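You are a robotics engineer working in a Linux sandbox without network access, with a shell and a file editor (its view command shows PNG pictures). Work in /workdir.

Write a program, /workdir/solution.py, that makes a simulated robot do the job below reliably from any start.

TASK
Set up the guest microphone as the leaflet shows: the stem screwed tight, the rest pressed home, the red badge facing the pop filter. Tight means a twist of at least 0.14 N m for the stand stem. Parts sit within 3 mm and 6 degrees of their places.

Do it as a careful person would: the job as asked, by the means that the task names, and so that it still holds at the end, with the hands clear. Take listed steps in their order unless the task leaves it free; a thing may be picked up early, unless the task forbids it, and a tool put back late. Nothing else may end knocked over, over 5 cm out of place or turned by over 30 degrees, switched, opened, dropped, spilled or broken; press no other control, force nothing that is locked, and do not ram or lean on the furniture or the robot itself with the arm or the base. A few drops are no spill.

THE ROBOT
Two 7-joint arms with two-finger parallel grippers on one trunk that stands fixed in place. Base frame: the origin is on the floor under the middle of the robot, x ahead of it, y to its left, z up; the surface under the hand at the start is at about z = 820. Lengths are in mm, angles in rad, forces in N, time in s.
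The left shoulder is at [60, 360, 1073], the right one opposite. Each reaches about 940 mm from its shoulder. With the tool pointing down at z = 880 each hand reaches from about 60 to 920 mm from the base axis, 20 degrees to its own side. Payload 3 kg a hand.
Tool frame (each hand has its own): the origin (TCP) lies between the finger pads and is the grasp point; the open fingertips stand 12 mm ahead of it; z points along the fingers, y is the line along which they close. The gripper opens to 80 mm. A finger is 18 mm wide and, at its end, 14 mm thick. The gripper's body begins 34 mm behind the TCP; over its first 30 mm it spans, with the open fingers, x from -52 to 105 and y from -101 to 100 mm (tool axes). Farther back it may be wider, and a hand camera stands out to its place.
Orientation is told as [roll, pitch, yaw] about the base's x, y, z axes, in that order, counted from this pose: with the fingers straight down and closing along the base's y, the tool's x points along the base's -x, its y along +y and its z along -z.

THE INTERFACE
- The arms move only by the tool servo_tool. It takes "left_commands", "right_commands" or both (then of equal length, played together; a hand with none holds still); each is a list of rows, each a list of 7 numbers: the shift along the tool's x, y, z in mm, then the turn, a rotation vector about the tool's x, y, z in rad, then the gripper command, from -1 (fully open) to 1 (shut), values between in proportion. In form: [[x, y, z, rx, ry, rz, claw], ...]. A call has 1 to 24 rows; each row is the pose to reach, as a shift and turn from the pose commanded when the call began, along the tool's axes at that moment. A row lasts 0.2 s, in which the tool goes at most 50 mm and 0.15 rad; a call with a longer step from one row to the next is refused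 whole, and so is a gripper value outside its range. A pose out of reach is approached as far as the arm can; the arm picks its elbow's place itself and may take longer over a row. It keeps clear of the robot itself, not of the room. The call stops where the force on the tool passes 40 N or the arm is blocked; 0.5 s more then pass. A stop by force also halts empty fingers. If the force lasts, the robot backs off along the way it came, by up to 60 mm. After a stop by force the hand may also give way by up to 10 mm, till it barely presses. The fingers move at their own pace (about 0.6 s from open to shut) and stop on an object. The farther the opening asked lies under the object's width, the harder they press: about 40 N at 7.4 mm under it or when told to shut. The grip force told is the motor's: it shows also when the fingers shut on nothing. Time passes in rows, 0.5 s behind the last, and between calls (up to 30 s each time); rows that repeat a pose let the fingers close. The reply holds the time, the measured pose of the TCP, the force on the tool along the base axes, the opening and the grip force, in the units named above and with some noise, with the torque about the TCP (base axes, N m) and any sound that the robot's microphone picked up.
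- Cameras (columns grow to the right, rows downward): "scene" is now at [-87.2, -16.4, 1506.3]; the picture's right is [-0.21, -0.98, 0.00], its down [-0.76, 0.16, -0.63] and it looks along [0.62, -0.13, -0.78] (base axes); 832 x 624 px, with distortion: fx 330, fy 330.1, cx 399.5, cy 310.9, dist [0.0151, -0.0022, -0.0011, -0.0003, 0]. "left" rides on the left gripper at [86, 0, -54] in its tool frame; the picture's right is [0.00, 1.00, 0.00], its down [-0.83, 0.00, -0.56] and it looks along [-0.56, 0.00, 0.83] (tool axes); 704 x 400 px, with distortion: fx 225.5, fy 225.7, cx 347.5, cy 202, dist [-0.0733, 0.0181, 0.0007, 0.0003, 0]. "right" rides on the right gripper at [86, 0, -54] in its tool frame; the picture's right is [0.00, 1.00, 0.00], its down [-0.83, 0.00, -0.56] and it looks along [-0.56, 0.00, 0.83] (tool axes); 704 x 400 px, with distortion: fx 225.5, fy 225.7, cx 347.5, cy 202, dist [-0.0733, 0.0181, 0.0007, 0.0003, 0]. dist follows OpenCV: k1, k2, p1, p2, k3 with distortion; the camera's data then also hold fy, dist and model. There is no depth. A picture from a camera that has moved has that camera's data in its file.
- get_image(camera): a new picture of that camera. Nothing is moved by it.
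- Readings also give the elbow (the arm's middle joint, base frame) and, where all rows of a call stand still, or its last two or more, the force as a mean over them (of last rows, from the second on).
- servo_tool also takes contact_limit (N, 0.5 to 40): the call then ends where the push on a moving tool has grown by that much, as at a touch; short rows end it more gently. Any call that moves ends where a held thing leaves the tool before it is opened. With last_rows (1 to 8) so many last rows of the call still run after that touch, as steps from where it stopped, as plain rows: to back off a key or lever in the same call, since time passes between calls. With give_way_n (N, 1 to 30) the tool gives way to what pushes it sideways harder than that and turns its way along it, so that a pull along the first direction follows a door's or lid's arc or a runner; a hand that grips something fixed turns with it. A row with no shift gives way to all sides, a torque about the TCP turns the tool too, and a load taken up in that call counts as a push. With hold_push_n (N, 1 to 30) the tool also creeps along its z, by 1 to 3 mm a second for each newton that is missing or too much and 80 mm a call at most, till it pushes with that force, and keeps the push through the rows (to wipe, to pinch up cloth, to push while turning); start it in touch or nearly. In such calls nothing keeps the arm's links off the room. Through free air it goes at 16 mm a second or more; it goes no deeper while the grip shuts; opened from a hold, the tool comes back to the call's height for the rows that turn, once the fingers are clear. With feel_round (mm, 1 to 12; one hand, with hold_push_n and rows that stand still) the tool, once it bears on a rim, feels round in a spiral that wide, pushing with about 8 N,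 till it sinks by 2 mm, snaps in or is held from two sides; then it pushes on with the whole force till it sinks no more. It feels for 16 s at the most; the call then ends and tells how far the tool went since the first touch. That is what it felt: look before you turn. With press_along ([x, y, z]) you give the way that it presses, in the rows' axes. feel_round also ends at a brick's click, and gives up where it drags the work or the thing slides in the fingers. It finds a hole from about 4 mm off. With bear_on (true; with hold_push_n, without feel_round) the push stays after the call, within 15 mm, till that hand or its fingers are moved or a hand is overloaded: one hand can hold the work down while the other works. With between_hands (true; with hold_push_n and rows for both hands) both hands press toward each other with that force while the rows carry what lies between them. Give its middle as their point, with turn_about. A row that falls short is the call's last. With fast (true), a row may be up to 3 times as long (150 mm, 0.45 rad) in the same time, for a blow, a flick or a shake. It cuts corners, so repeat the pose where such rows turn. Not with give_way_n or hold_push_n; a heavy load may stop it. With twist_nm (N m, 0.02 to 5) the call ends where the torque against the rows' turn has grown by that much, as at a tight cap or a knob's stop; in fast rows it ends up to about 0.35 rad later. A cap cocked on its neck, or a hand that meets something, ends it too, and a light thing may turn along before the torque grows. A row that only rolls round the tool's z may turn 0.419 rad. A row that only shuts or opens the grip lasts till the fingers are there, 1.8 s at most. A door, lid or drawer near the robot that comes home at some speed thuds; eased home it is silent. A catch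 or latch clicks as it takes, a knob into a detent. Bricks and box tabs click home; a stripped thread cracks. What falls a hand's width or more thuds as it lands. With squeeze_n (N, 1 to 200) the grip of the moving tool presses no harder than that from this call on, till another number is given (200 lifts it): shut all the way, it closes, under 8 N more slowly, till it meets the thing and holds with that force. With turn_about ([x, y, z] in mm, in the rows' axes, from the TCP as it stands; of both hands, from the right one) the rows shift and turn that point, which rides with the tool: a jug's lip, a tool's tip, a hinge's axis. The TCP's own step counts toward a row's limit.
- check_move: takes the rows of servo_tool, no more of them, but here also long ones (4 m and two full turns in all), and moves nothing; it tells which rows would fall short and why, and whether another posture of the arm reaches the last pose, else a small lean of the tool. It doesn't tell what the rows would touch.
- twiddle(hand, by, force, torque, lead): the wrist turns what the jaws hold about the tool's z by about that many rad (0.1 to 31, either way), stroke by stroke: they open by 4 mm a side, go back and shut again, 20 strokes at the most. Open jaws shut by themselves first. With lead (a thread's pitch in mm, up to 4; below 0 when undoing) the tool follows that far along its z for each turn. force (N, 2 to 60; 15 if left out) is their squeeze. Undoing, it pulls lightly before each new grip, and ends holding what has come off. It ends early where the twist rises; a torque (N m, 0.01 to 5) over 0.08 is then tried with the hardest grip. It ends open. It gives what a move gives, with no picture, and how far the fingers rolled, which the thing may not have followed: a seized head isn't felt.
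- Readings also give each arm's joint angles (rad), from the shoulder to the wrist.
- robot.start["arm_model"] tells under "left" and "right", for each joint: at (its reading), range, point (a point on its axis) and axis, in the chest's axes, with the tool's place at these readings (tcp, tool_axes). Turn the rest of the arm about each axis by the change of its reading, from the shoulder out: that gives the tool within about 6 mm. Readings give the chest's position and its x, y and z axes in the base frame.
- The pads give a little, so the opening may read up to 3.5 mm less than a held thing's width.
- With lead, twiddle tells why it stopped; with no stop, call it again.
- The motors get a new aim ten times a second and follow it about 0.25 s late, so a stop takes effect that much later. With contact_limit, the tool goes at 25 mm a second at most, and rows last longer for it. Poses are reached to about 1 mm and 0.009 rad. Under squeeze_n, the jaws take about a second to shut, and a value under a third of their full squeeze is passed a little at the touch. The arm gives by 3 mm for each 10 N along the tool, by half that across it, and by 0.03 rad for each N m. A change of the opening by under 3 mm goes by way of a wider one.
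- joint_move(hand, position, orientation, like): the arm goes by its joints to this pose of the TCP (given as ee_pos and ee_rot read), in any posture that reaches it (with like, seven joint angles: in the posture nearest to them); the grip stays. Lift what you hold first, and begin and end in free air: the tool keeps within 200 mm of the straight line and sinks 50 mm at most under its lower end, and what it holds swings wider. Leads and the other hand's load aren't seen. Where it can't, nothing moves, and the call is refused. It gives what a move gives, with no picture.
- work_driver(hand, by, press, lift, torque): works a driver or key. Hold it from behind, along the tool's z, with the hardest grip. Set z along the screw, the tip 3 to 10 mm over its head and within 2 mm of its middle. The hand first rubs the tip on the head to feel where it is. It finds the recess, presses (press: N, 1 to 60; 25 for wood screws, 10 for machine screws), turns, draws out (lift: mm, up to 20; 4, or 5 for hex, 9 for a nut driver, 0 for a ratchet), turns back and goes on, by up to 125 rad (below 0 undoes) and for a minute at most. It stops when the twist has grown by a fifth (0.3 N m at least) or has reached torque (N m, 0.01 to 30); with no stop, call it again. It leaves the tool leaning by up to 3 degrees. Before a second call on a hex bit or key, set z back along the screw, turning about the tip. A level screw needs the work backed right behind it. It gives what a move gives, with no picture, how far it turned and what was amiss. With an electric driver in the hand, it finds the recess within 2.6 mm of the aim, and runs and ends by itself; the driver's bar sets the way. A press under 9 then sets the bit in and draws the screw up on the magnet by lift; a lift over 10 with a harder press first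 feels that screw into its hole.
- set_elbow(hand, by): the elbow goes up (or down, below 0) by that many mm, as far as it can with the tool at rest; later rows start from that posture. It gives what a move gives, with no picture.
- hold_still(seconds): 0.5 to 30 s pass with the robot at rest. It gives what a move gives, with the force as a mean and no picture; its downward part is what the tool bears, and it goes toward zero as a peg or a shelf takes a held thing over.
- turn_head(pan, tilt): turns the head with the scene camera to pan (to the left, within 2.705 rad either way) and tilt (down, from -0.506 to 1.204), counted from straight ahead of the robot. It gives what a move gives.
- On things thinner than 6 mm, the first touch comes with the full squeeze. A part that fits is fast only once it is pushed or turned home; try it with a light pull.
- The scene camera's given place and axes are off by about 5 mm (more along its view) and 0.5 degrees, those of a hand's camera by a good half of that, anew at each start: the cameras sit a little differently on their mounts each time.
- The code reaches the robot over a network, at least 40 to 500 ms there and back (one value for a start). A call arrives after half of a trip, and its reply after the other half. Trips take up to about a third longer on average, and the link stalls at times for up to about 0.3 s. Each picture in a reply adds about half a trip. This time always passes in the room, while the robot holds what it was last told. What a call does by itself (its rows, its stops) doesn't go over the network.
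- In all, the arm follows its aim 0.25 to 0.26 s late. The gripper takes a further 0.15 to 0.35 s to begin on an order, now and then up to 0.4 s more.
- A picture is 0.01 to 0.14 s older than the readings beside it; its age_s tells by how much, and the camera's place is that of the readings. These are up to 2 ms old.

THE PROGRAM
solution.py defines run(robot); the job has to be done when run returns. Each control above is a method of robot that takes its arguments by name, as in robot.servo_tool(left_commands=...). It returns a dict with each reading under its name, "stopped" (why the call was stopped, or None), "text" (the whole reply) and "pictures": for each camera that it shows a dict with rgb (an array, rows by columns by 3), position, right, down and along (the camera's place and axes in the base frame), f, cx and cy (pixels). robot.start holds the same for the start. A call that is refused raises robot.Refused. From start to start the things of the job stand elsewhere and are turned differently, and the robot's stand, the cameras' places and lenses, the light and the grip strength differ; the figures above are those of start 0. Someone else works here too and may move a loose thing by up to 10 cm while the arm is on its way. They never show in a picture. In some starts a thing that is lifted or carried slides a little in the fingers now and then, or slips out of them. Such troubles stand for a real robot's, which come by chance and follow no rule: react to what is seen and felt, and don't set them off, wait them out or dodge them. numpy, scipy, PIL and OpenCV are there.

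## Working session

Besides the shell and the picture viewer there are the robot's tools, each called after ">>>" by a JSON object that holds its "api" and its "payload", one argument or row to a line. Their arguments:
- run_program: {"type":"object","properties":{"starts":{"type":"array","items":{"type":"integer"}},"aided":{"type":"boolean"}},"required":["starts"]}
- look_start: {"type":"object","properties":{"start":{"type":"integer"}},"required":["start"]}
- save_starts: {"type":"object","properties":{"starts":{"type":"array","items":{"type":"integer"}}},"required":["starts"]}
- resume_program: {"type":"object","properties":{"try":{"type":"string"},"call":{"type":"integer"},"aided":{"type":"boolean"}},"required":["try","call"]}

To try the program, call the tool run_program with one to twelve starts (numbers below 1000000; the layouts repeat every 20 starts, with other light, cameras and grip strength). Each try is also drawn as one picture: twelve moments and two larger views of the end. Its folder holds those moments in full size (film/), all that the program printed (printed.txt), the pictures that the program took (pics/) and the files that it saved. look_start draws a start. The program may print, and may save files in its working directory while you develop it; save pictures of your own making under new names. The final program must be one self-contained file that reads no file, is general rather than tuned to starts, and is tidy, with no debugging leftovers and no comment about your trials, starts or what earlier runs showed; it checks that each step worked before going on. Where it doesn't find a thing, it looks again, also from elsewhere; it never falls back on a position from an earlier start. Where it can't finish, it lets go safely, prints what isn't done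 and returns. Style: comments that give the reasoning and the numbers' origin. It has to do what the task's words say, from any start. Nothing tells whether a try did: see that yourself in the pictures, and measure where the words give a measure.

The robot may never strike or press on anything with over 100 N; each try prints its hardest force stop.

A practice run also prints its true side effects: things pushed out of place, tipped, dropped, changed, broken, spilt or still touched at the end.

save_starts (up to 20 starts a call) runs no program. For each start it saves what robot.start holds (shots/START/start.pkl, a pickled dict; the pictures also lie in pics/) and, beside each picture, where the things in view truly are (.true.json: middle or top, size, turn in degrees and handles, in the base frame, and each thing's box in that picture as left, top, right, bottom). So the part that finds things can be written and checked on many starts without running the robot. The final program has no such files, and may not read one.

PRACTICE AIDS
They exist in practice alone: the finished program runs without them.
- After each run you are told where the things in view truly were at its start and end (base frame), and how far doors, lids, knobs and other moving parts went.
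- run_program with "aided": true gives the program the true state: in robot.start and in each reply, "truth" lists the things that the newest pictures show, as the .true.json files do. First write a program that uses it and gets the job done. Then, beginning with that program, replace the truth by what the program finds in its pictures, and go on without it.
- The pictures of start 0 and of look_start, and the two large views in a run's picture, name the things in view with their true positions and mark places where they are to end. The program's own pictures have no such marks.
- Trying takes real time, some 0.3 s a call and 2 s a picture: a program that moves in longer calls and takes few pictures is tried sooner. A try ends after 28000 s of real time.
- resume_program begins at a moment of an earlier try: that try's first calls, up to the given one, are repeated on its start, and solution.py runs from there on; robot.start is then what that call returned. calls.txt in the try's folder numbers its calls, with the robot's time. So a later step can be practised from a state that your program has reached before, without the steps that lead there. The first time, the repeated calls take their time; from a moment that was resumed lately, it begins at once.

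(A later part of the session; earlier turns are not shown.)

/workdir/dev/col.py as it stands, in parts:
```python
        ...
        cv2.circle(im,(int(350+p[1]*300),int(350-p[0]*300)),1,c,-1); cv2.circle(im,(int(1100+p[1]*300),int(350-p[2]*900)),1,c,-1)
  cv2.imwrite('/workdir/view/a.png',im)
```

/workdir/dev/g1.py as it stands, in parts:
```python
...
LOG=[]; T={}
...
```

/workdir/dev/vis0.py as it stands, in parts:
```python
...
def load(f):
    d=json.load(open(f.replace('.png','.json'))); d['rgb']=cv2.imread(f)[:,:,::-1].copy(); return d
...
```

>>> {"api": "run_program", "payload": {
  "starts": [107,114,102,118],
  "aided": true
}}

```text
start 107: the program ran to its end; ended at 358 s after 207 calls; force stops 0; side effects: none; picture: runs/020_start107/film.png
truly, at the start (base frame, mm): guest microphone middle [468.0, -193.0, 884.0], turned 22.0 degrees; stand stem middle [507.0, 74.0, 855.0], turned -126.0 degrees; shock mount middle [593.0, 77.0, 845.0], turned 0.0 degrees; foam hood middle [586.0, -208.0, 851.0], turned 26.0 degrees; pop filter middle [505.0, 183.0, 827.0], turned -91.0 degrees; water jug middle [680.0, 330.0, 925.0], turned -90.0 degrees; teaspoon middle [470.0, 320.0, 827.0], turned -5.0 degrees; microphone foot middle [520.0, -65.0, 845.0], turned -90.0 degrees; mug middle [480.0, 420.0, 867.0], turned 180.0 degrees; tumbler middle [750.0, 200.0, 1368.0], turned -90.0 degrees; leaflet middle [754.0, -93.0, 953.0], turned -90.0 degrees; tumbler middle [750.0, 100.0, 1368.0], turned -90.0 degrees; succulent middle [760.0, -130.0, 1374.0], turned -90.0 degrees; spray bottle trigger middle [272.0, -545.0, 1045.0], turned to -0.0 degrees (shut 0.0, open 20.0); mug middle [780.0, 370.0, 1369.0], turned 140.0 degrees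; cards drawer middle [513.0, -36.0, 691.0], slid to 0.0 (shut 0.0, open 300.0)
truly, at the end (base frame, mm): guest microphone middle [519.0, -65.0, 988.0], turned -90.0 degrees; stand stem middle [519.0, -65.0, 882.0], turned 169.0 degrees; shock mount middle [519.0, -65.0, 929.0], turned 44.0 degrees; foam hood middle [519.0, -65.0, 1034.0], turned 19.0 degrees; pop filter middle [463.0, -65.0, 954.0], turned -90.0 degrees; microphone foot middle [519.0, -65.0, 845.0], turned -90.0 degrees; spray bottle trigger middle [272.0, -545.0, 1045.0], turned to -0.0 degrees (shut 0.0, open 20.0); cards drawer middle [513.0, -36.0, 691.0], slid to 0.0 (shut 0.0, open 300.0); spray bottle middle [235.0, -545.0, 955.0], turned -180.0 degrees; mug middle [365.0, -560.0, 867.0], turned 110.0 degrees; leaflet middle [754.0, -93.0, 953.0], turned -90.0 degrees; tumbler middle [230.0, -635.0, 866.0], turned -90.0 degrees; teaspoon middle [470.0, 320.0, 827.0], turned -5.0 degrees; script sheet middle [505.0, -620.0, 820.0], its own corners [[419.0, -715.0, 820.0], [566.0, -733.0, 821.0], [591.0, -525.0, 820.0], [444.0, -507.0, 820.0]], 100% lying open; coaster middle [355.0, -675.0, 823.0], turned -73.0 degrees; cleaning drawer middle [513.0, -36.0, 536.0], slid to 0.0 (shut 0.0, open 300.0)
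truly, parts that move: spray bottle trigger turns from 0 (shut) to 20 (open) degrees: -0 at the start, -0 to -0 on the way, -0 at the end; cards drawer slides from 0 (shut) to 300 (open) mm: 0 at the start, 0 to 0 on the way, 0 at the end; kettle switch turns from 0 (shut) to 14 (open) degrees: 0 at the start, 0 to 0 on the way, 0 at the end; on air switch turns from 0 (shut) to 24 (open) degrees: -0 at the start, -0 to -0 on the way, -0 at the end; cleaning drawer slides from 0 (shut) to 300 (open) mm: 0 at the start, 0 to 0 on the way, 0 at the end; stationery drawer slides from 0 (shut) to 300 (open) mm: 0 at the start, 0 to 0 on the way, 0 at the end
.1  0.2] w 53.8 g 37.5 F [ 0.1  0.2 -0.5] Tz -0.02 | heard: snap stopped in row 16 (right hand): the force on the tool changed by as much as was asked; the commanded pose now lies on the row's line, as far along as the tool got
   touch hood [519.0, -65.0, 1034.0] yaw 19.0 tilt 0 z [1003.0, 1065.0] rel [-0.1 -0.1 -8. ] w 53.8
push right t=311.8 [ 519.6  -65.2 1041.8] rpy [0.1 0.1 0.2] w 53.1 g 38.4 F [-0.5  0.4  9.6] Tz -0.03 | 
   pushed hood [520.0, -65.0, 1033.0] yaw 19.0 tilt 0 z [1002.0, 1065.0] rel [ 0.4  0.2 -8.8] w 53.1
   released hood [519.0, -65.0, 1034.0] yaw 19.0 tilt 0 z [1003.0, 1065.0] rel [-0.6  0.3 -7.9] w 79.6
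   above hood [519.0, -65.0, 1034.0] yaw 19.0 tilt 0 z [1003.0, 1065.0] rel [ -0.9   0.4 -70.2] w 79.6
   foot [519.0, -65.0, 845.0] yaw -90.0 tilt 0 z [820.0, 870.0]
gripped filter left t=334.8 [448.9 184.2 835.5] rpy [  0.1   0.  179. ] w 12.8 g 38.3 F [ 0.5  0.  -0.4] Tz 0.01 | 
   lifted filter [504.0, 184.0, 852.0] yaw -91.0 tilt 90 z [845.0, 859.0] rel [55.8 -0.2 -8.5] w 12.8
   upright filter [406.0, 85.0, 1046.0] yaw -90.0 tilt 0 z [942.0, 1151.0] rel [ 8.3 -0.1 55.7] w 12.8
   front filter [417.0, -63.0, 985.0] yaw -90.0 tilt 0 z [881.0, 1089.0] rel [ 9.   0.1 55.6] w 12.8
   over filter [464.0, -66.0, 982.0] yaw -90.0 tilt 0 z [878.0, 1086.0] rel [ 9.   0.  56.7] w 12.8
   over2 filter [463.0, -65.0, 982.0] yaw -90.0 tilt 0 z [878.0, 1086.0] rel [ 8.6  0.3 56.5] w 12.8
EVENT left t=351.1 [454.7 -65.3 897.9] rpy [176.6  90.   -3.6] w 12.8 g 38.0 F [ 3.5 -0.9 -2.7] Tz 0.03 | heard: snap stopped in row 16 (left hand): the force on the tool changed by as much as was asked; the commanded pose now lies on the row's line, as far along as the tool got
touch left t=351.1 [454.7 -65.3 897.9] rpy [176.6  90.   -3.6] w 12.8 g 38.0 F [ 3.5 -0.9 -2.7] Tz 0.03 | heard: snap stopped in row 16 (left hand): the force on the tool changed by as much as was asked; the commanded pose now lies on the row's line, as far along as the tool got
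   touch filter [463.0, -65.0, 954.0] yaw -90.0 tilt 0 z [850.0, 1058.0] rel [ 8.3  0.3 56.1] w 12.8
push left t=354.3 [454.6 -65.3 897.9] rpy [163.2  89.8 -16.8] w 12.8 g 38.0 F [ 2.3  0.9 10.4] Tz 0.0 | 
   pushed filter [463.0, -65.0, 954.0] yaw -90.0 tilt 0 z [850.0, 1058.0] rel [ 8.4  0.3 56.1] w 12.8
   released filter [463.0, -65.0, 954.0] yaw -90.0 tilt 0 z [850.0, 1058.0] rel [54.5  0.5 50.8] w 50.6
   above filter [463.0, -65.0, 954.0] yaw -90.0 tilt 0 z [850.0, 1058.0] rel [55.7  0.8 -8.4] w 50.6

start 114: the program ran to its end; ended at 358 s after 218 calls; force stops 0; side effects: none; picture: runs/020_start114/film.png
truly, at the start (base frame, mm): guest microphone middle [506.0, -198.0, 884.0], turned -76.0 degrees; stand stem middle [517.0, 261.0, 855.0], turned 80.0 degrees; shock mount middle [542.0, 68.0, 845.0], turned 135.0 degrees; foam hood middle [599.0, -265.0, 851.0], turned -115.0 degrees; pop filter middle [544.0, 183.0, 827.0], turned -88.0 degrees; water jug middle [730.0, 330.0, 925.0], turned -90.0 degrees; teaspoon middle [520.0, 320.0, 827.0], turned -5.0 degrees; mug middle [530.0, 420.0, 867.0], turned 180.0 degrees; microphone foot middle [570.0, -65.0, 845.0], turned -90.0 degrees; spray bottle trigger middle [322.0, -545.0, 1045.0], turned to -0.0 degrees (shut 0.0, open 20.0); tumbler middle [800.0, 200.0, 1368.0], turned -90.0 degrees; leaflet middle [799.0, -65.0, 953.0], turned -90.0 degrees; tumbler middle [800.0, 100.0, 1368.0], turned -90.0 degrees; mug middle [415.0, -560.0, 867.0], turned 110.0 degrees; spray bottle middle [285.0, -545.0, 955.0], turned -180.0 degrees; kettle base plug middle [908.0, 480.0, 980.0], turned -90.0 degrees
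truly, at the end (base frame, mm): guest microphone middle [570.0, -65.0, 988.0], turned -90.0 degrees; stand stem middle [570.0, -65.0, 882.0], turned 13.0 degrees; shock mount middle [570.0, -65.0, 929.0], turned 130.0 degrees; foam hood middle [570.0, -65.0, 1034.0], turned 179.0 degrees; pop filter middle [532.0, -53.0, 965.0], turned -117.0 degrees; microphone foot middle [570.0, -65.0, 845.0], turned -90.0 degrees; spray bottle trigger middle [322.0, -545.0, 1045.0], turned to -0.0 degrees (shut 0.0, open 20.0); spray bottle middle [285.0, -545.0, 955.0], turned -180.0 degrees; cards drawer middle [563.0, -36.0, 691.0], slid to 0.0 (shut 0.0, open 300.0); leaflet middle [799.0, -65.0, 953.0], turned -90.0 degrees; mug middle [415.0, -560.0, 867.0], turned 110.0 degrees; tumbler middle [280.0, -635.0, 866.0], turned -90.0 degrees; teaspoon middle [520.0, 320.0, 827.0], turned -5.0 degrees; coaster middle [405.0, -675.0, 823.0], turned -73.0 degrees; script sheet middle [555.0, -620.0, 820.0], its own corners [[469.0, -715.0, 820.0], [616.0, -733.0, 821.0], [641.0, -525.0, 820.0], [494.0, -507.0, 820.0]], 100% lying open
truly, parts that move: spray bottle trigger turns from 0 (shut) to 20 (open) degrees: -0 at the start, -0 to -0 on the way, -0 at the end; cards drawer slides from 0 (shut) to 300 (open) mm: 0 at the start, 0 to 0 on the way, 0 at the end; on air switch turns from 0 (shut) to 24 (open) degrees: -0 at the start, -0 to -0 on the way, -0 at the end; kettle switch turns from 0 (shut) to 14 (open) degrees: 0 at the start, 0 to 0 on the way, 0 at the end; stationery drawer slides from 0 (shut) to 300 (open) mm: 0 at the start, 0 to 0 on the way, 0 at the end; cleaning drawer slides from 0 (shut) to 300 (open) mm: 0 at the start, 0 to 0 on the way, 0 at the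 end
[-0.1 -0.1 -2.5] w 54.7 g 23.3 F [-0.4  0.4 -0.1] Tz 0.02 | heard: snap stopped in row 16 (right hand): the force on the tool changed by as much as was asked; the commanded pose now lies on the row's line, as far along as the tool got
   touch hood [570.0, -65.0, 1034.0] yaw 179.0 tilt 0 z [1002.0, 1065.0] rel [ 0.5 -0.4 -8.9] w 54.7
push right t=309.5 [ 570.3  -64.6 1042.9] rpy [-0.1 -0.3 -2.5] w 54.7 g 23.0 F [-1.7 -0.3  8.7] Tz -0.02 | 
   pushed hood [571.0, -64.0, 1033.0] yaw 179.0 tilt 0 z [1002.0, 1064.0] rel [ 0.7  0.6 -9.9] w 54.7
   released hood [570.0, -65.0, 1034.0] yaw 179.0 tilt 0 z [1003.0, 1065.0] rel [-0.4 -0.4 -9. ] w 79.6
   above hood [570.0, -65.0, 1034.0] yaw 179.0 tilt 0 z [1003.0, 1065.0] rel [  0.8   0.2 -70.7] w 79.6
   foot [570.0, -65.0, 845.0] yaw -90.0 tilt 0 z [820.0, 870.0]
gripped filter left t=334.3 [487.7 180.9 834.8] rpy [   0.1    0.2 -178.1] w 12.7 g 22.7 F [-0.3  0.2 -0.7] Tz -0.01 | 
   lifted filter [544.0, 182.0, 852.0] yaw -88.0 tilt 90 z [844.0, 859.0] rel [56.   1.8 -7.1] w 12.7
   upright filter [461.0, 83.0, 1046.0] yaw -89.0 tilt 0 z [942.0, 1150.0] rel [ 8.6 -0.4 57.1] w 12.7
   front filter [469.0, -62.0, 985.0] yaw -90.0 tilt 0 z [881.0, 1090.0] rel [ 8.2 -0.5 56.3] w 12.7
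   over filter [514.0, -66.0, 983.0] yaw -90.0 tilt 1 z [879.0, 1088.0] rel [ 8.9 -0.4 56.5] w 12.7
   over2 filter [513.0, -65.0, 982.0] yaw -90.0 tilt 1 z [878.0, 1086.0] rel [ 7.9 -0.5 56.3] w 12.7
EVENT left t=350.6 [504.2 -66.2 917.4] rpy [-20.4  89.6 159.5] w 12.7 g 23.0 F [ 0.2 -0.4  0.5] Tz 0.03 | stopped in row 7 (left hand): the force on the tool changed by as much as was asked; the commanded pose now lies on the row's line, as far along as the tool got
touch left t=350.6 [504.2 -66.2 917.4] rpy [-20.4  89.6 159.5] w 12.7 g 23.0 F [ 0.2 -0.4  0.5] Tz 0.03 | stopped in row 7 (left hand): the force on the tool changed by as much as was asked; the commanded pose now lies on the row's line, as far along as the tool got
   touch filter [513.0, -66.0, 974.0] yaw -90.0 tilt 1 z [870.0, 1078.0] rel [ 8.8  0.2 56.6] w 12.7
push left t=353.8 [504.6 -66.5 917.2] rpy [-41.5  89.8 138.5] w 12.7 g 23.4 F [-1.4  1.6 10.1] Tz 0.01 | 
   pushed filter [513.0, -67.0, 974.0] yaw -90.0 tilt 1 z [870.0, 1078.0] rel [ 8.4 -0.5 56.8] w 12.7
   released filter [532.0, -53.0, 965.0] yaw -118.0 tilt 13 z [855.0, 1075.0] rel [70.5 13.  44.7] w 49.9
   above filter [532.0, -53.0, 965.0] yaw -117.0 tilt 13 z [855.0, 1075.0] rel [ 72.5  11.7 -14.7] w 49.9

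start 102: the program ran to its end; ended at 50 s after 37 calls; force stops 0; side effects: gm stem is still touched; picture: runs/020_start102/film.png
truly, at the start (base frame, mm): guest microphone middle [639.0, -248.0, 884.0], turned -27.0 degrees; stand stem middle [606.0, 45.0, 855.0], turned 83.0 degrees; shock mount middle [760.0, 63.0, 845.0], turned 106.0 degrees; foam hood middle [773.0, -227.0, 851.0], turned -142.0 degrees; pop filter middle [700.0, 178.0, 827.0], turned -92.0 degrees; spray bottle trigger middle [472.0, -545.0, 1045.0], turned to -0.0 degrees (shut 0.0, open 20.0); teaspoon middle [670.0, 320.0, 827.0], turned -5.0 degrees; mug middle [680.0, 420.0, 867.0], turned 180.0 degrees; spray bottle middle [435.0, -545.0, 955.0], turned 180.0 degrees; mug middle [565.0, -560.0, 867.0], turned 110.0 degrees; microphone foot middle [720.0, -65.0, 845.0], turned -90.0 degrees; succulent middle [960.0, -130.0, 1374.0], turned -90.0 degrees
truly, at the end (base frame, mm): guest microphone middle [639.0, -248.0, 884.0], turned -27.0 degrees; stand stem middle [719.0, -62.0, 893.0], turned 72.0 degrees; shock mount middle [760.0, 63.0, 845.0], turned 106.0 degrees; foam hood middle [773.0, -227.0, 851.0], turned -142.0 degrees; pop filter middle [700.0, 178.0, 827.0], turned -92.0 degrees; microphone foot middle [720.0, -65.0, 845.0], turned -90.0 degrees; leaflet middle [949.0, -65.0, 953.0], turned -90.0 degrees; cards drawer middle [713.0, -36.0, 691.0], slid to 0.0 (shut 0.0, open 300.0); cleaning drawer middle [713.0, -36.0, 536.0], slid to 0.0 (shut 0.0, open 300.0); teaspoon middle [670.0, 320.0, 827.0], turned -5.0 degrees; mug middle [680.0, 420.0, 867.0], turned 180.0 degrees; water jug middle [880.0, 330.0, 925.0], turned -90.0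 degrees
truly, parts that move: spray bottle trigger turns from 0 (shut) to 20 (open) degrees: -0 at the start, -0 to -0 on the way, -0 at the end; cards drawer slides from 0 (shut) to 300 (open) mm: 0 at the start, 0 to 0 on the way, 0 at the end; on air switch turns from 0 (shut) to 24 (open) degrees: -0 at the start, -0 to -0 on the way, -0 at the end; cleaning drawer slides from 0 (shut) to 300 (open) mm: 0 at the start, 0 to 0 on the way, 0 at the end
tep(A,n)
    ~~~~^^^^^
  File "solution.py", line 110, in step
    A.move([*F,rim+gz+8],down(y2),fine=2); held(A,n,'over')
    ~~~~~~^^^^^^^^^^^^^^^^^^^^^^^^^^^^^^^
  File "solution.py", line 44, in move
    if np.linalg.norm(s.p-p) > 10 and not kw: raise RuntimeError('short '+r['text'])
                                              ^^^^^^^^^^^^^^^^^^^^^^^^^^^^^^^^^^^^^^
RuntimeError: short time: 50.3
left_ee_pos: [381.2, 380.0, 1138.7]
left_ee_rot: [-0.002, -0.005, -0.002]
left_ft_force: [-1.0, 0.0, -0.3]
left_ft_torque: [0.02, -0.01, 0.02]
left_grip_width: 79.9
left_gripper_force: 0.0
left_joint angles: [0.099, -0.77, -0.127, 2.578, -0.091, 1.325, 0.026]
left_elbow: [-99.6, 384.8, 1357.5]
right_ee_pos: [722.8, -62.9, 917.6]
right_ee_rot: [0.009, -0.01, -0.047]
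right_ft_force: [-0.5, 1.3, 26.3]
right_ft_torque: [0.0, 0.12, -0.02]
right_grip_width: 16.8
right_gripper_force: 36.2
right_joint angles: [0.442, 0.707, -0.028, 1.431, 0.024, 0.991, 0.454]
right_elbow: [304.9, -248.9, 1257.3]
right joints allow a turn about the tool's z of: [1.92, -4.538]
chest position: [-0.8, 0.2, 1073.1]
chest axes: [[1.0, 0.0, 0.0006], [0.0, 1.0, -0.0001], [-0.0006, 0.0001, 1.0]]
head pan, tilt: [-0.079, 0.724]
Traceback (most recent call last):
  File "solution.py", line 156, in run
    step(A,n)
    ~~~~^^^^^
  File "solution.py", line 110, in step
    A.move([*F,rim+gz+8],down(y2),fine=2); held(A,n,'over')
    ~~~~~~^^^^^^^^^^^^^^^^^^^^^^^^^^^^^^^
  File "solution.py", line 44, in move
    if np.linalg.norm(s.p-p) > 10 and not kw: raise RuntimeError('short '+r['text'])
                                              ^^^^^^^^^^^^^^^^^^^^^^^^^^^^^^^^^^^^^^
RuntimeError: short time: 50.3
left_ee_pos: [381.2, 380.0, 1138.7]
left_ee_rot: [-0.002, -0.005, -0.002]
left_ft_force: [-1.0, 0.0, -0.3]
left_ft_torque: [0.02, -0.01, 0.02]
left_grip_width: 79.9
left_gripper_force: 0.0
left_joint angles: [0.099, -0.77, -0.127, 2.578, -0.091, 1.325, 0.026]
left_elbow: [-99.6, 384.8, 1357.5]
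right_ee_pos: [722.8, -62.9, 917.6]
right_ee_rot: [0.009, -0.01, -0.047]
right_ft_force: [-0.5, 1.3, 26.3]
right_ft_torque: [0.0, 0.12, -0.02]
right_grip_width: 16.8
right_gripper_force: 36.2
right_joint angles: [0.442, 0.707, -0.028, 1.431, 0.024, 0.991, 0.454]
right_elbow: [304.9, -248.9, 1257.3]
right joints allow a turn about the tool's z of: [1.92, -4.538]
chest position: [-0.8, 0.2, 1073.1]
chest axes: [[1.0, 0.0, 0.0006], [0.0, 1.0, -0.0001], [-0.0006, 0.0001, 1.0]]
head pan, tilt: [-0.079, 0.724]

start 118: the program ran to its end; ended at 350 s after 190 calls; force stops 0; side effects: none; picture: runs/020_start118/film.png
truly, at the start (base frame, mm): guest microphone middle [624.0, -352.0, 884.0], turned 119.0 degrees; stand stem middle [465.0, 20.0, 855.0], turned -86.0 degrees; shock mount middle [631.0, 9.0, 845.0], turned -180.0 degrees; foam hood middle [532.0, -241.0, 851.0], turned 104.0 degrees; pop filter middle [553.0, 108.0, 827.0], turned -83.0 degrees; water jug middle [730.0, 280.0, 925.0], turned -90.0 degrees; teaspoon middle [520.0, 270.0, 827.0], turned -5.0 degrees; spray bottle trigger middle [322.0, -595.0, 1045.0], turned to -0.0 degrees (shut 0.0, open 20.0); mug middle [530.0, 370.0, 867.0], turned 180.0 degrees; tumbler middle [800.0, 150.0, 1368.0], turned -90.0 degrees; microphone foot middle [570.0, -115.0, 845.0], turned -90.0 degrees; mug middle [415.0, -610.0, 867.0], turned 110.0 degrees; spray bottle middle [285.0, -595.0, 955.0], turned -180.0 degrees; tumbler middle [800.0, 50.0, 1368.0], turned -90.0 degrees; leaflet middle [797.0, -159.0, 953.0], turned -88.0 degrees; mug middle [830.0, 320.0, 1369.0], turned 140.0 degrees
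truly, at the end (base frame, mm): guest microphone middle [570.0, -116.0, 988.0], turned -89.0 degrees; stand stem middle [570.0, -116.0, 882.0], turned -86.0 degrees; shock mount middle [570.0, -116.0, 929.0], turned -170.0 degrees; foam hood middle [570.0, -116.0, 1034.0], turned 70.0 degrees; pop filter middle [514.0, -116.0, 954.0], turned -90.0 degrees; microphone foot middle [570.0, -116.0, 845.0], turned -90.0 degrees; spray bottle trigger middle [322.0, -595.0, 1045.0], turned to -0.0 degrees (shut 0.0, open 20.0); cards drawer middle [563.0, -86.0, 691.0], slid to 0.0 (shut 0.0, open 300.0); spray bottle middle [285.0, -595.0, 955.0], turned -180.0 degrees; leaflet middle [797.0, -159.0, 953.0], turned -88.0 degrees; mug middle [415.0, -610.0, 867.0], turned 110.0 degrees; teaspoon middle [520.0, 270.0, 827.0], turned -5.0 degrees; tumbler middle [280.0, -685.0, 866.0], turned -90.0 degrees; cleaning drawer middle [563.0, -86.0, 536.0], slid to 0.0 (shut 0.0, open 300.0)
truly, parts that move: spray bottle trigger turns from 0 (shut) to 20 (open) degrees: -0 at the start, -0 to -0 on the way, -0 at the end; kettle switch turns from 0 (shut) to 14 (open) degrees: 0 at the start, 0 to 0 on the way, 0 at the end; cards drawer slides from 0 (shut) to 300 (open) mm: 0 at the start, 0 to 0 on the way, 0 at the end; on air switch turns from 0 (shut) to 24 (open) degrees: -0 at the start, -0 to -0 on the way, -0 at the end; cleaning drawer slides from 0 (shut) to 300 (open) mm: 0 at the start, 0 to 0 on the way, 0 at the end; stationery drawer slides from 0 (shut) to 300 (open) mm: 0 at the start, 0 to 0 on the way, 0 at the end
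g as the tool got
touch right t=303.0 [ 570.1 -116.6 1041.6] rpy [ 0.2  0.  -1.2] w 53.2 g 42.0 F [-0.2  0.4 -1.9] Tz 0.01 | heard: snap stopped in row 16 (right hand): the force on the tool changed by as much as was asked; the commanded pose now lies on the row's line, as far along as the tool got
   touch hood [570.0, -117.0, 1034.0] yaw 70.0 tilt 0 z [1003.0, 1065.0] rel [-0.1 -0.4 -7.6] w 53.2
push right t=305.0 [ 570.4 -116.  1041.9] rpy [ 0.1 -0.1 -1.2] w 53.2 g 41.8 F [-2.4 -0.2 11.6] Tz 0.01 | 
   pushed hood [571.0, -116.0, 1033.0] yaw 70.0 tilt 0 z [1002.0, 1065.0] rel [ 0.6  0.  -8.9] w 53.2
   released hood [570.0, -116.0, 1034.0] yaw 70.0 tilt 0 z [1003.0, 1065.0] rel [-0.3  0.1 -8. ] w 80.3
   above hood [570.0, -116.0, 1034.0] yaw 70.0 tilt 0 z [1003.0, 1065.0] rel [ -0.5   0.3 -68.3] w 80.3
   foot [570.0, -116.0, 845.0] yaw -90.0 tilt 0 z [820.0, 870.0]
gripped filter left t=328.2 [497.4 101.3 835. ] rpy [  -0.1    0.1 -173. ] w 12.5 g 42.0 F [-0.7  0.1  0. ] Tz -0.02 | 
   lifted filter [552.0, 109.0, 852.0] yaw -83.0 tilt 90 z [845.0, 859.0] rel [55.6  6.7 -7.7] w 12.5
   upright filter [457.0, 34.0, 1046.0] yaw -90.0 tilt 0 z [942.0, 1150.0] rel [ 7.5 -0.3 55.3] w 12.5
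   front filter [468.0, -117.0, 983.0] yaw -90.0 tilt 1 z [879.0, 1087.0] rel [ 8.1 -0.3 55.2] w 12.5
   over filter [514.0, -116.0, 982.0] yaw -90.0 tilt 0 z [878.0, 1086.0] rel [ 8.1 -0.1 56. ] w 12.5
EVENT left t=342.8 [ 506.  -115.8  898.1] rpy [168.7  89.8 -11.2] w 12.5 g 42.1 F [ 0.4  1.8 -0.7] Tz -0.06 | heard: snap stopped in row 16 (left hand): the force on the tool changed by as much as was asked; the commanded pose now lies on the row's line, as far along as the tool got
touch left t=342.8 [ 506.  -115.8  898.1] rpy [168.7  89.8 -11.2] w 12.5 g 42.1 F [ 0.4  1.8 -0.7] Tz -0.06 | heard: snap stopped in row 16 (left hand): the force on the tool changed by as much as was asked; the commanded pose now lies on the row's line, as far along as the tool got
   touch filter [514.0, -116.0, 954.0] yaw -90.0 tilt 0 z [850.0, 1058.0] rel [ 8.  -0.2 55.9] w 12.5
push left t=346.0 [ 506.  -115.9  898. ] rpy [166.5  89.6 -13.3] w 12.5 g 41.9 F [-2.7  4.  10.8] Tz 0.01 | 
   pushed filter [514.0, -116.0, 954.0] yaw -90.0 tilt 0 z [850.0, 1058.0] rel [ 8.  -0.1 56. ] w 12.5
   released filter [514.0, -116.0, 954.0] yaw -90.0 tilt 0 z [850.0, 1058.0] rel [53.  -1.8 52. ] w 49.3
   above filter [514.0, -116.0, 954.0] yaw -90.0 tilt 0 z [850.0, 1058.0] rel [53.3 -0.8 -7.5] w 49.3
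```

```bash
cd /workdir; cut -c1-330 runs/020_start102/printed.txt | head -12; echo ------; cut -c1-330 runs/020_start107/printed.txt | head -60; echo -----; grep -h -E "MOVED|LOST|twiddle|yaw (stem|mount|mic|hood)" runs/020_start114/printed.txt runs/020_start118/printed.txt | cut -c1-250
```

```text
EVENT left t=17.1 [ 707.2  -52.8 1103.2] rpy [  0.2  -0.1 -80.3] w 79.9 g 0.0 F [ 0.7 -0.1 -0.2] Tz -0.01 | left hand out of reach, approached as far as the arm can: row 3 (row 3: the arm is stretched; short by 8.0 mm and 0.0 rad)
  yaw stem -0.03 clear 99
gripped stem right t=44.6 [606.5  45.4 860.5] rpy [ 0.1  0.1 -1.6] w 24.4 g 35.8 F [0.5 0.2 0.2] Tz -0.01 | 
   lifted stem [604.0, 47.0, 856.0] yaw 71.0 tilt 5 z [820.0, 893.0] rel [ -2.2   2.3 -30.4] w 25.0
  yaw stem -0.04 clear 51
   high stem [716.0, -64.0, 973.0] yaw 71.0 tilt 3 z [937.0, 1009.0] rel [ -2.3   0.2 -30.5] w 16.4
Traceback (most recent call last):
  File "solution.py", line 156, in run
    step(A,n)
    ~~~~^^^^^
  File "solution.py", line 110, in step
    A.move([*F,rim+gz+8],down(y2),fine=2); held(A,n,'over')
------
  yaw stem 0.01 clear 45
gripped stem right t=35.8 [506.7  74.  860.5] rpy [0.1 0.3 0.4] w 24.2 g 37.9 F [ 0.5 -0.1  0.3] Tz -0.02 | 
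   lifted stem [510.0, 74.0, 882.0] yaw -126.0 tilt 0 z [846.0, 917.0] rel [ 0.8  0.2 -4.4] w 24.2
  yaw stem -1.19 clear 27
   high stem [518.0, -63.0, 993.0] yaw 165.0 tilt 1 z [957.0, 1028.0] rel [ 0.3 -0.3 -4.9] w 24.2
   over stem [521.0, -66.0, 896.0] yaw 165.0 tilt 0 z [861.0, 932.0] rel [ 0.1 -0.8 -5.3] w 24.2
   over2 stem [520.0, -65.0, 896.0] yaw 165.0 tilt 1 z [861.0, 932.0] rel [ 0.2 -0.8 -5.1] w 24.2
EVENT right t=47.2 [519.4 -65.1 892.7] rpy [  0.1  -0.1 -68.4] w 24.2 g 38.2 F [ 1.1  0.7 -3.8] Tz 0.01 | stopped in row 6 (right hand): the force on the tool changed by as much as was asked; the commanded pose now lies on the row's line, as far along as the tool got
touch right t=47.2 [519.4 -65.1 892.7] rpy [  0.1  -0.1 -68.4] w 24.2 g 38.2 F [ 1.1  0.7 -3.8] Tz 0.01 | stopped in row 6 (right hand): the force on the tool changed by as much as was asked; the commanded pose now lies on the row's line, as far along as the tool got
   touch stem [520.0, -65.0, 888.0] yaw 165.0 tilt 0 z [852.0, 923.0] rel [ 0.6  0.1 -4.7] w 24.2
twiddle 1.0 right t=60.4 [519.5 -65.2 892.7] rpy [  0.   -0.2 -64.7] w 38.8 g 0.1 F [-0.4 -0.8  0.1] Tz 0.01 | fingers rolled: 0.995 strokes: 1
twiddle 1.5 right t=82.7 [519.5 -65.3 892.6] rpy [  0.1  -0.1 -34.4] w 38.5 g 0.0 F [-0.3  0.6  0. ] Tz -0.04 | fingers rolled: 1.501 strokes: 2
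twiddle 2.0 right t=106.0 [520.  -65.9 892.5] rpy [  0.   -0.3 -62.9] w 38.7 g 0.0 F [-0.3  0.6  0.7] Tz -0.01 | fingers rolled: 2.007 strokes: 2
twiddle 3.0 right t=130.6 [519.6 -65.2 892.3] rpy [  0.1  -0.3 -60.6] w 38.3 g 0.1 F [0.  0.8 0.8] Tz 0.02 | fingers rolled: 3.002 strokes: 3
twiddle 31 right t=193.7 [519.3 -65.3 888.6] rpy [  0.2  -0.4 -69.1] w 38.1 g 0.0 F [-0.7  0.1 -0.4] Tz -0.05 | fingers rolled: 15.708 strokes: 6
twiddle 31 right t=218.8 [519.6 -65.4 889. ] rpy [-0.  -0.1  5.1] w 37.8 g 0.0 F [-0.7 -0.1  0.7] Tz -0.02 | fingers rolled: 1.361 strokes: 3 stopped: the twist at the wrist rose to the torque asked for
   released stem [519.0, -65.0, 882.0] yaw 169.0 tilt 0 z [846.0, 917.0] rel [-0.6  0.4 -7. ] w 49.8
   above stem [519.0, -65.0, 882.0] yaw 169.0 tilt 0 z [846.0, 917.0] rel [  0.7   0.9 -81.9] w 49.8
   foot [519.0, -65.0, 845.0] yaw -90.0 tilt 0 z [820.0, 870.0]
  yaw mount 0.02 clear 27
MOVED before near [593.  77.] mount [521.0, 61.0, 845.0] yaw -3.0 tilt 0 z [820.0, 870.0]
  yaw mount -0.82 clear 27
gripped mount right t=238.6 [520.9  60.9 858.2] rpy [  0.    0.1 -47. ] w 55.6 g 37.7 F [-0.1  1.2 -0.7] Tz -0.03 | 
   lifted mount [521.0, 60.0, 869.0] yaw -3.0 tilt 0 z [844.0, 895.0] rel [  0.4   0.  -13.6] w 55.6
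  yaw mount 0.01 clear 50
   high mount [521.0, -63.0, 987.0] yaw 44.0 tilt 0 z [961.0, 1012.0] rel [  0.1   0.1 -13.3] w 55.6
   over mount [519.0, -65.0, 949.0] yaw 44.0 tilt 0 z [924.0, 974.0] rel [ -0.3  -0.3 -13.6] w 55.6
EVENT right t=247.9 [519.1 -65.3 942.6] rpy [0.  0.  0.3] w 55.6 g 37.9 F [ 4.2  2.1 -2.3] Tz 0.02 | heard: snap stopped in row 11 (right hand): the force on the tool changed by as much as was asked; the commanded pose now lies on the row's line, as far along as the tool got
touch right t=247.9 [519.1 -65.3 942.6] rpy [0.  0.  0.3] w 55.6 g 37.9 F [ 4.2  2.1 -2.3] Tz 0.02 | heard: snap stopped in row 11 (right hand): the force on the tool changed by as much as was asked; the commanded pose now lies on the row's line, as far along as the tool got
   touch mount [519.0, -65.0, 929.0] yaw 44.0 tilt 0 z [904.0, 955.0] rel [ -0.1   0.3 -13.6] w 55.6
push right t=249.8 [519.1 -65.4 942.5] rpy [ 0.1 -0.2  0.4] w 55.6 g 37.9 F [ 4.5  1.1 10. ] Tz 0.06 | 
   pushed mount [519.0, -65.0, 929.0] yaw 44.0 tilt 0 z [904.0, 955.0] rel [ -0.1   0.4 -13.5] w 55.6
   released mount [519.0, -65.0, 929.0] yaw 44.0 tilt 0 z [904.0, 954.0] rel [ -0.1   0.4 -13.5] w 79.6
   above mount [519.0, -65.0, 929.0] yaw 44.0 tilt 0 z [904.0, 954.0] rel [  1.5   3.2 -66.2] w 79.6
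   foot [519.0, -65.0, 845.0] yaw -90.0 tilt 0 z [820.0, 870.0]
  yaw mic 1.92 clear 22
gripped mic right t=264.6 [ 468.1 -193.2  919.4] rpy [  0.   -0.3 110.1] w 36.0 g 38.0 F [0.3 0.8 0.4] Tz 0.01 | 
   lifted mic [467.0, -194.0, 909.0] yaw 22.0 tilt 0 z [845.0, 973.0] rel [ -0.9  -0.1 -34.7] w 36.0
   over mic [517.0, -64.0, 1027.0] yaw -90.0 tilt 0 z [963.0, 1091.0] rel [ -0.1   0.  -35.1] w 36.0
   over2 mic [518.0, -64.0, 1027.0] yaw -90.0 tilt 1 z [963.0, 1091.0] rel [ -0.9   0.6 -35.2] w 36.0
EVENT right t=278.4 [ 520.1  -65.5 1023.8] rpy [-0.1  0.2 -1.7] w 36.0 g 38.2 F [-0.3 -0.6 -2.5] Tz -0.01 | stopped in row 11 (right hand): the force on the tool changed by as much as was asked; the commanded pose now lies on the row's line, as far along as the tool got
touch right t=278.4 [ 520.1  -65.5 1023.8] rpy [-0.1  0.2 -1.7] w 36.0 g 38.2 F [-0.3 -0.6 -2.5] Tz -0.01 | stopped in row 11 (right hand): the force on the tool changed by as much as was asked; the commanded pose now lies on the row's line, as far along as the tool got
   touch mic [519.0, -65.0, 989.0] yaw -90.0 tilt 1 z [924.0, 1053.0] rel [ -1.1   0.5 -34.8] w 36.0
push right t=281.5 [ 520.6  -64.7 1023.6] rpy [-0.2  0.1 -1.7] w 36.0 g 37.7 F [-1.6  0.1  6. ] Tz -0.01 | 
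   pushed mic [520.0, -65.0, 988.0] yaw -90.0 tilt 0 z [924.0, 1052.0] rel [ -0.6  -0.3 -35.6] w 36.0
   released mic [519.0, -65.0, 988.0] yaw -90.0 tilt 0 z [924.0, 1052.0] rel [ -1.5  -0.2 -35.8] w 64.7
   above mic [519.0, -65.0, 988.0] yaw -90.0 tilt 0 z [924.0, 1052.0] rel [  -1.1    0.5 -106.3] w 64.7
   foot [519.0, -65.0, 845.0] yaw -90.0 tilt 0 z [820.0, 870.0]
  yaw hood 0.12 clear 20
gripped hood right t=295.3 [ 586.  -208.3  859.7] rpy [0.  0.1 6.8] w 53.8 g 38.6 F [-0.1 -0.3 -0.7] Tz -0.01 | 
   lifted hood [586.0, -209.0, 876.0] yaw 26.0 tilt 0 z [845.0, 907.0] rel [ 0.1 -0.1 -7.7] w 53.8
  yaw hood 0.01 clear -21
   over hood [519.0, -64.0, 1093.0] yaw 19.0 tilt 0 z [1062.0, 1124.0] rel [-0.4  0.4 -8.4] w 53.8
   over2 hood [519.0, -65.0, 1093.0] yaw 19.0 tilt 0 z [1062.0, 1124.0] rel [-0.1  0.5 -9.1] w 53.8
EVENT right t=309.9 [ 519.1  -64.9 1042. ] rpy [-0.1 -0.1  0.2] w 53.8 g 37.5 F [ 0.1  0.2 -0.5] Tz -0.02 | heard: snap stopped in row 16 (right hand): the force on the tool changed by as much as was asked; the commanded pose now lies on the row's line, as far along as the tool got
touch right t=309.9 [ 519.1  -64.9 1042. ] rpy [-0.1 -0.1  0.2] w 53.8 g 37.5 F [ 0.1  0.2 -0.5] Tz -0.02 | heard: snap stopped in row 16 (right hand): the force on the tool changed by as much as was asked; the commanded pose now lies on the row's line, as far along as the tool got
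   touch hood [519.0, -65.0, 1034.0] yaw 19.0 tilt 0 z [1003.0, 1065.0] rel [-0.1 -0.1 -8. ] w 53.8
push right t=311.8 [ 519.6  -65.2 1041.8] rpy [0.1 0.1 0.2] w 53.1 g 38.4 F [-0.5  0.4  9.6] Tz -0.03 | 
   pushed hood [520.0, -65.0, 1033.0] yaw 19.0 tilt 0 z [1002.0, 1065.0] rel [ 0.4  0.2 -8.8] w 53.1
   released hood [519.0, -65.0, 1034.0] yaw 19.0 tilt 0 z [1003.0, 1065.0] rel [-0.6  0.3 -7.9] w 79.6
-----
  yaw stem -0.05 clear 99
  yaw stem -0.23 clear 22
twiddle 1.0 left t=63.7 [570.9 -64.2 897.7] rpy [  0.   -0.1 -70.5] w 38.5 g 0.0 F [-0.1 -0.1 -0.2] Tz 0.01 | fingers rolled: 0.995 strokes: 1
twiddle 1.5 left t=73.0 [570.1 -64.7 897.1] rpy [  0.    0.  -99.5] w 38.3 g 0.0 F [ 0.3 -0.5  0.3] Tz 0.07 | fingers rolled: 1.501 strokes: 2
twiddle 2.0 left t=83.6 [570.5 -64.5 896.4] rpy [   0.     0.2 -127.7] w 37.9 g 0.0 F [ 0.2 -0.3 -0.2] Tz -0.04 | fingers rolled: 2.007 strokes: 2
twiddle 3.0 left t=95.6 [570.3 -65.2 896.2] rpy [ -0.1  -0.2 175.1] w 37.5 g 0.0 F [0.4 0.6 0.3] Tz -0.02 | fingers rolled: 3.002 strokes: 2
twiddle 31 left t=165.5 [569.8 -64.8 892.5] rpy [ -0.7  -0.5 105.9] w 38.4 g 0.1 F [0.8 0.4 1. ] Tz -0.03 | fingers rolled: 19.897 strokes: 7
twiddle 31 left t=200.7 [569.4 -65.7 891.3] rpy [   0.     0.7 -121.3] w 38.8 g 0.1 F [ 0.2 -0.3  0.7] Tz 0.01 | fingers rolled: 4.555 strokes: 4 stopped: the twist at the wrist rose to the torque asked for
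  yaw mount 0.06 clear 21
  yaw mount -0.04 clear 61
  yaw mic 0.38 clear 28
  yaw hood 0.01 clear 71
MOVED before near [ 599. -265.] hood [588.0, -202.0, 851.0] yaw -119.0 tilt 0 z [820.0, 882.0]
  yaw hood 1.03 clear 25
  yaw hood -0.04 clear -21
  yaw stem -0.01 clear 99
  yaw stem -0.02 clear 50
twiddle 1.0 right t=55.1 [ 571.3 -115.3  893.5] rpy [ -0.3   0.2 -58. ] w 38.6 g 0.0 F [ 0.1  0.7 -0.5] Tz 0.0 | fingers rolled: 0.995 strokes: 1
twiddle 1.5 right t=71.4 [ 570.2 -115.1  893.4] rpy [ -0.4  -0.4 -27. ] w 38.6 g 0.0 F [ 0.   0.3 -0.7] Tz 0.02 | fingers rolled: 1.501 strokes: 2
twiddle 2.0 right t=87.6 [ 570.4 -115.5  893.1] rpy [  0.    0.  -54.9] w 38.0 g 0.1 F [ 0.4 -0.6 -0.5] Tz 0.04 | fingers rolled: 2.007 strokes: 2
twiddle 3.0 right t=105.5 [ 570.2 -115.3  892.6] rpy [  0.1  -0.3 -53. ] w 38.6 g 0.1 F [-0.3 -0.2  0.5] Tz 0.01 | fingers rolled: 3.002 strokes: 2
twiddle 31 right t=173.7 [ 569.9 -115.3  888.7] rpy [  0.    0.2 -81.3] w 38.7 g 0.0 F [-0.1  0.7  0.3] Tz 0.04 | fingers rolled: 17.104 strokes: 6
twiddle 31 right t=208.6 [ 569.8 -115.4  887.7] rpy [ 0.  -0.7 79.2] w 38.7 g 0.0 F [ 0.8 -0.6  0. ] Tz 0.02 | fingers rolled: 3.211 strokes: 4 stopped: the twist at the wrist rose to the torque asked for
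  yaw mount -0.19 clear 20
  yaw mount -0.02 clear 99
  yaw mic 3.15 clear 26
  yaw hood 0.58 clear 20
  yaw hood -0.02 clear -21
```

```bash
cd /workdir && cat > dev/logv.py <<'E'
import sys,glob,pickle,cv2,numpy as np
# usage: logv.py run_start cols scale l t r b  idx...|tagpattern
d=glob.glob(f'/workdir/runs/{sys.argv[1]}*')[0]; LOG=pickle.load(open(d+'/log.pkl','rb'))
cols,sc=int(sys.argv[2]),float(sys.argv[3]); l,t,r,b=map(int,sys.argv[4:8]); ims=[]
sel=[]
for a in sys.argv[8:]: sel+=[int(a)] if a.lstrip('-').isdigit() else [i for i,e in enumerate(LOG) if a in e['tag']]
for i in sel:
    e=LOG[i]; im=cv2.imdecode(e['pic']['png'],1)[:,:,::-1]
    if e['cam']!='scene': im=im[::-1,::-1]
    im=cv2.resize(im[t:b,l:r],None,fx=sc,fy=sc,interpolation=cv2.INTER_CUBIC); cv2.putText(im,f"{i} {e['tag']}",(4,14),0,0.5,(0,255,255)); ims.append(im)
h,w=max(i.shape[0] for i in ims),max(i.shape[1] for i in ims); W=np.zeros((h*((len(ims)+cols-1)//cols),w*cols,3),np.uint8)
for i,im in enumerate(ims): W[(i//cols)*h:(i//cols)*h+im.shape[0],(i%cols)*w:(i%cols)*w+im.shape[1]]=im
cv2.imwrite('/workdir/view/a.png',W)
E
ls -la runs/020_start107/log.pkl; python3 dev/logv.py 020_start107 2 1 0 0 704 400 survey
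```

```text
-rw-r--r-- 1 agent agent 22237497 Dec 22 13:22 runs/020_start107/log.pkl
```

View /workdir/view/a.png

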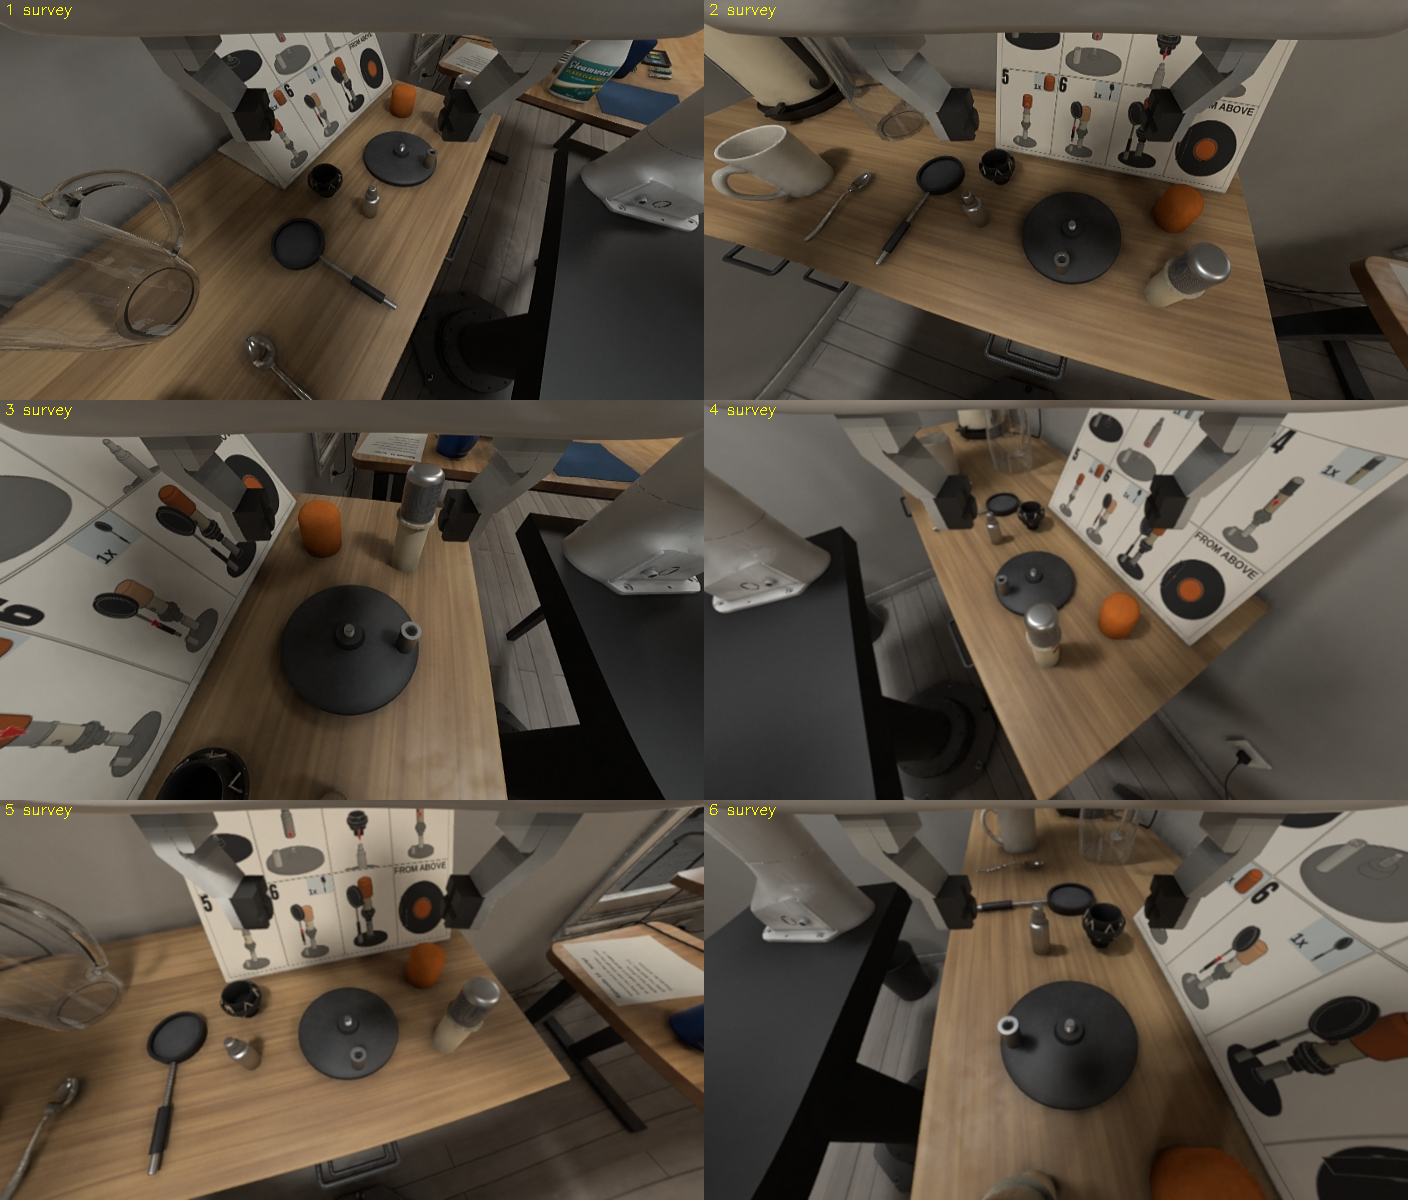

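```bash
cd /workdir && python3 dev/logv.py 020_start107 4 1.2 200 0 500 290 "near stem" "around stem" "lifted stem" "over stem" "around mount" "over mount" "released mount" "around mic" "over mic" "released mic" "around hood" "over hood" "around filter" "lifted filter" "over filter" "released filter"; cp view/a.png view/b.png; python3 dev/logv.py 020_start102 4 1.2 200 0 500 290 "near stem" "gripped stem" "lifted stem" "high stem"
```

```text
(no output)
```

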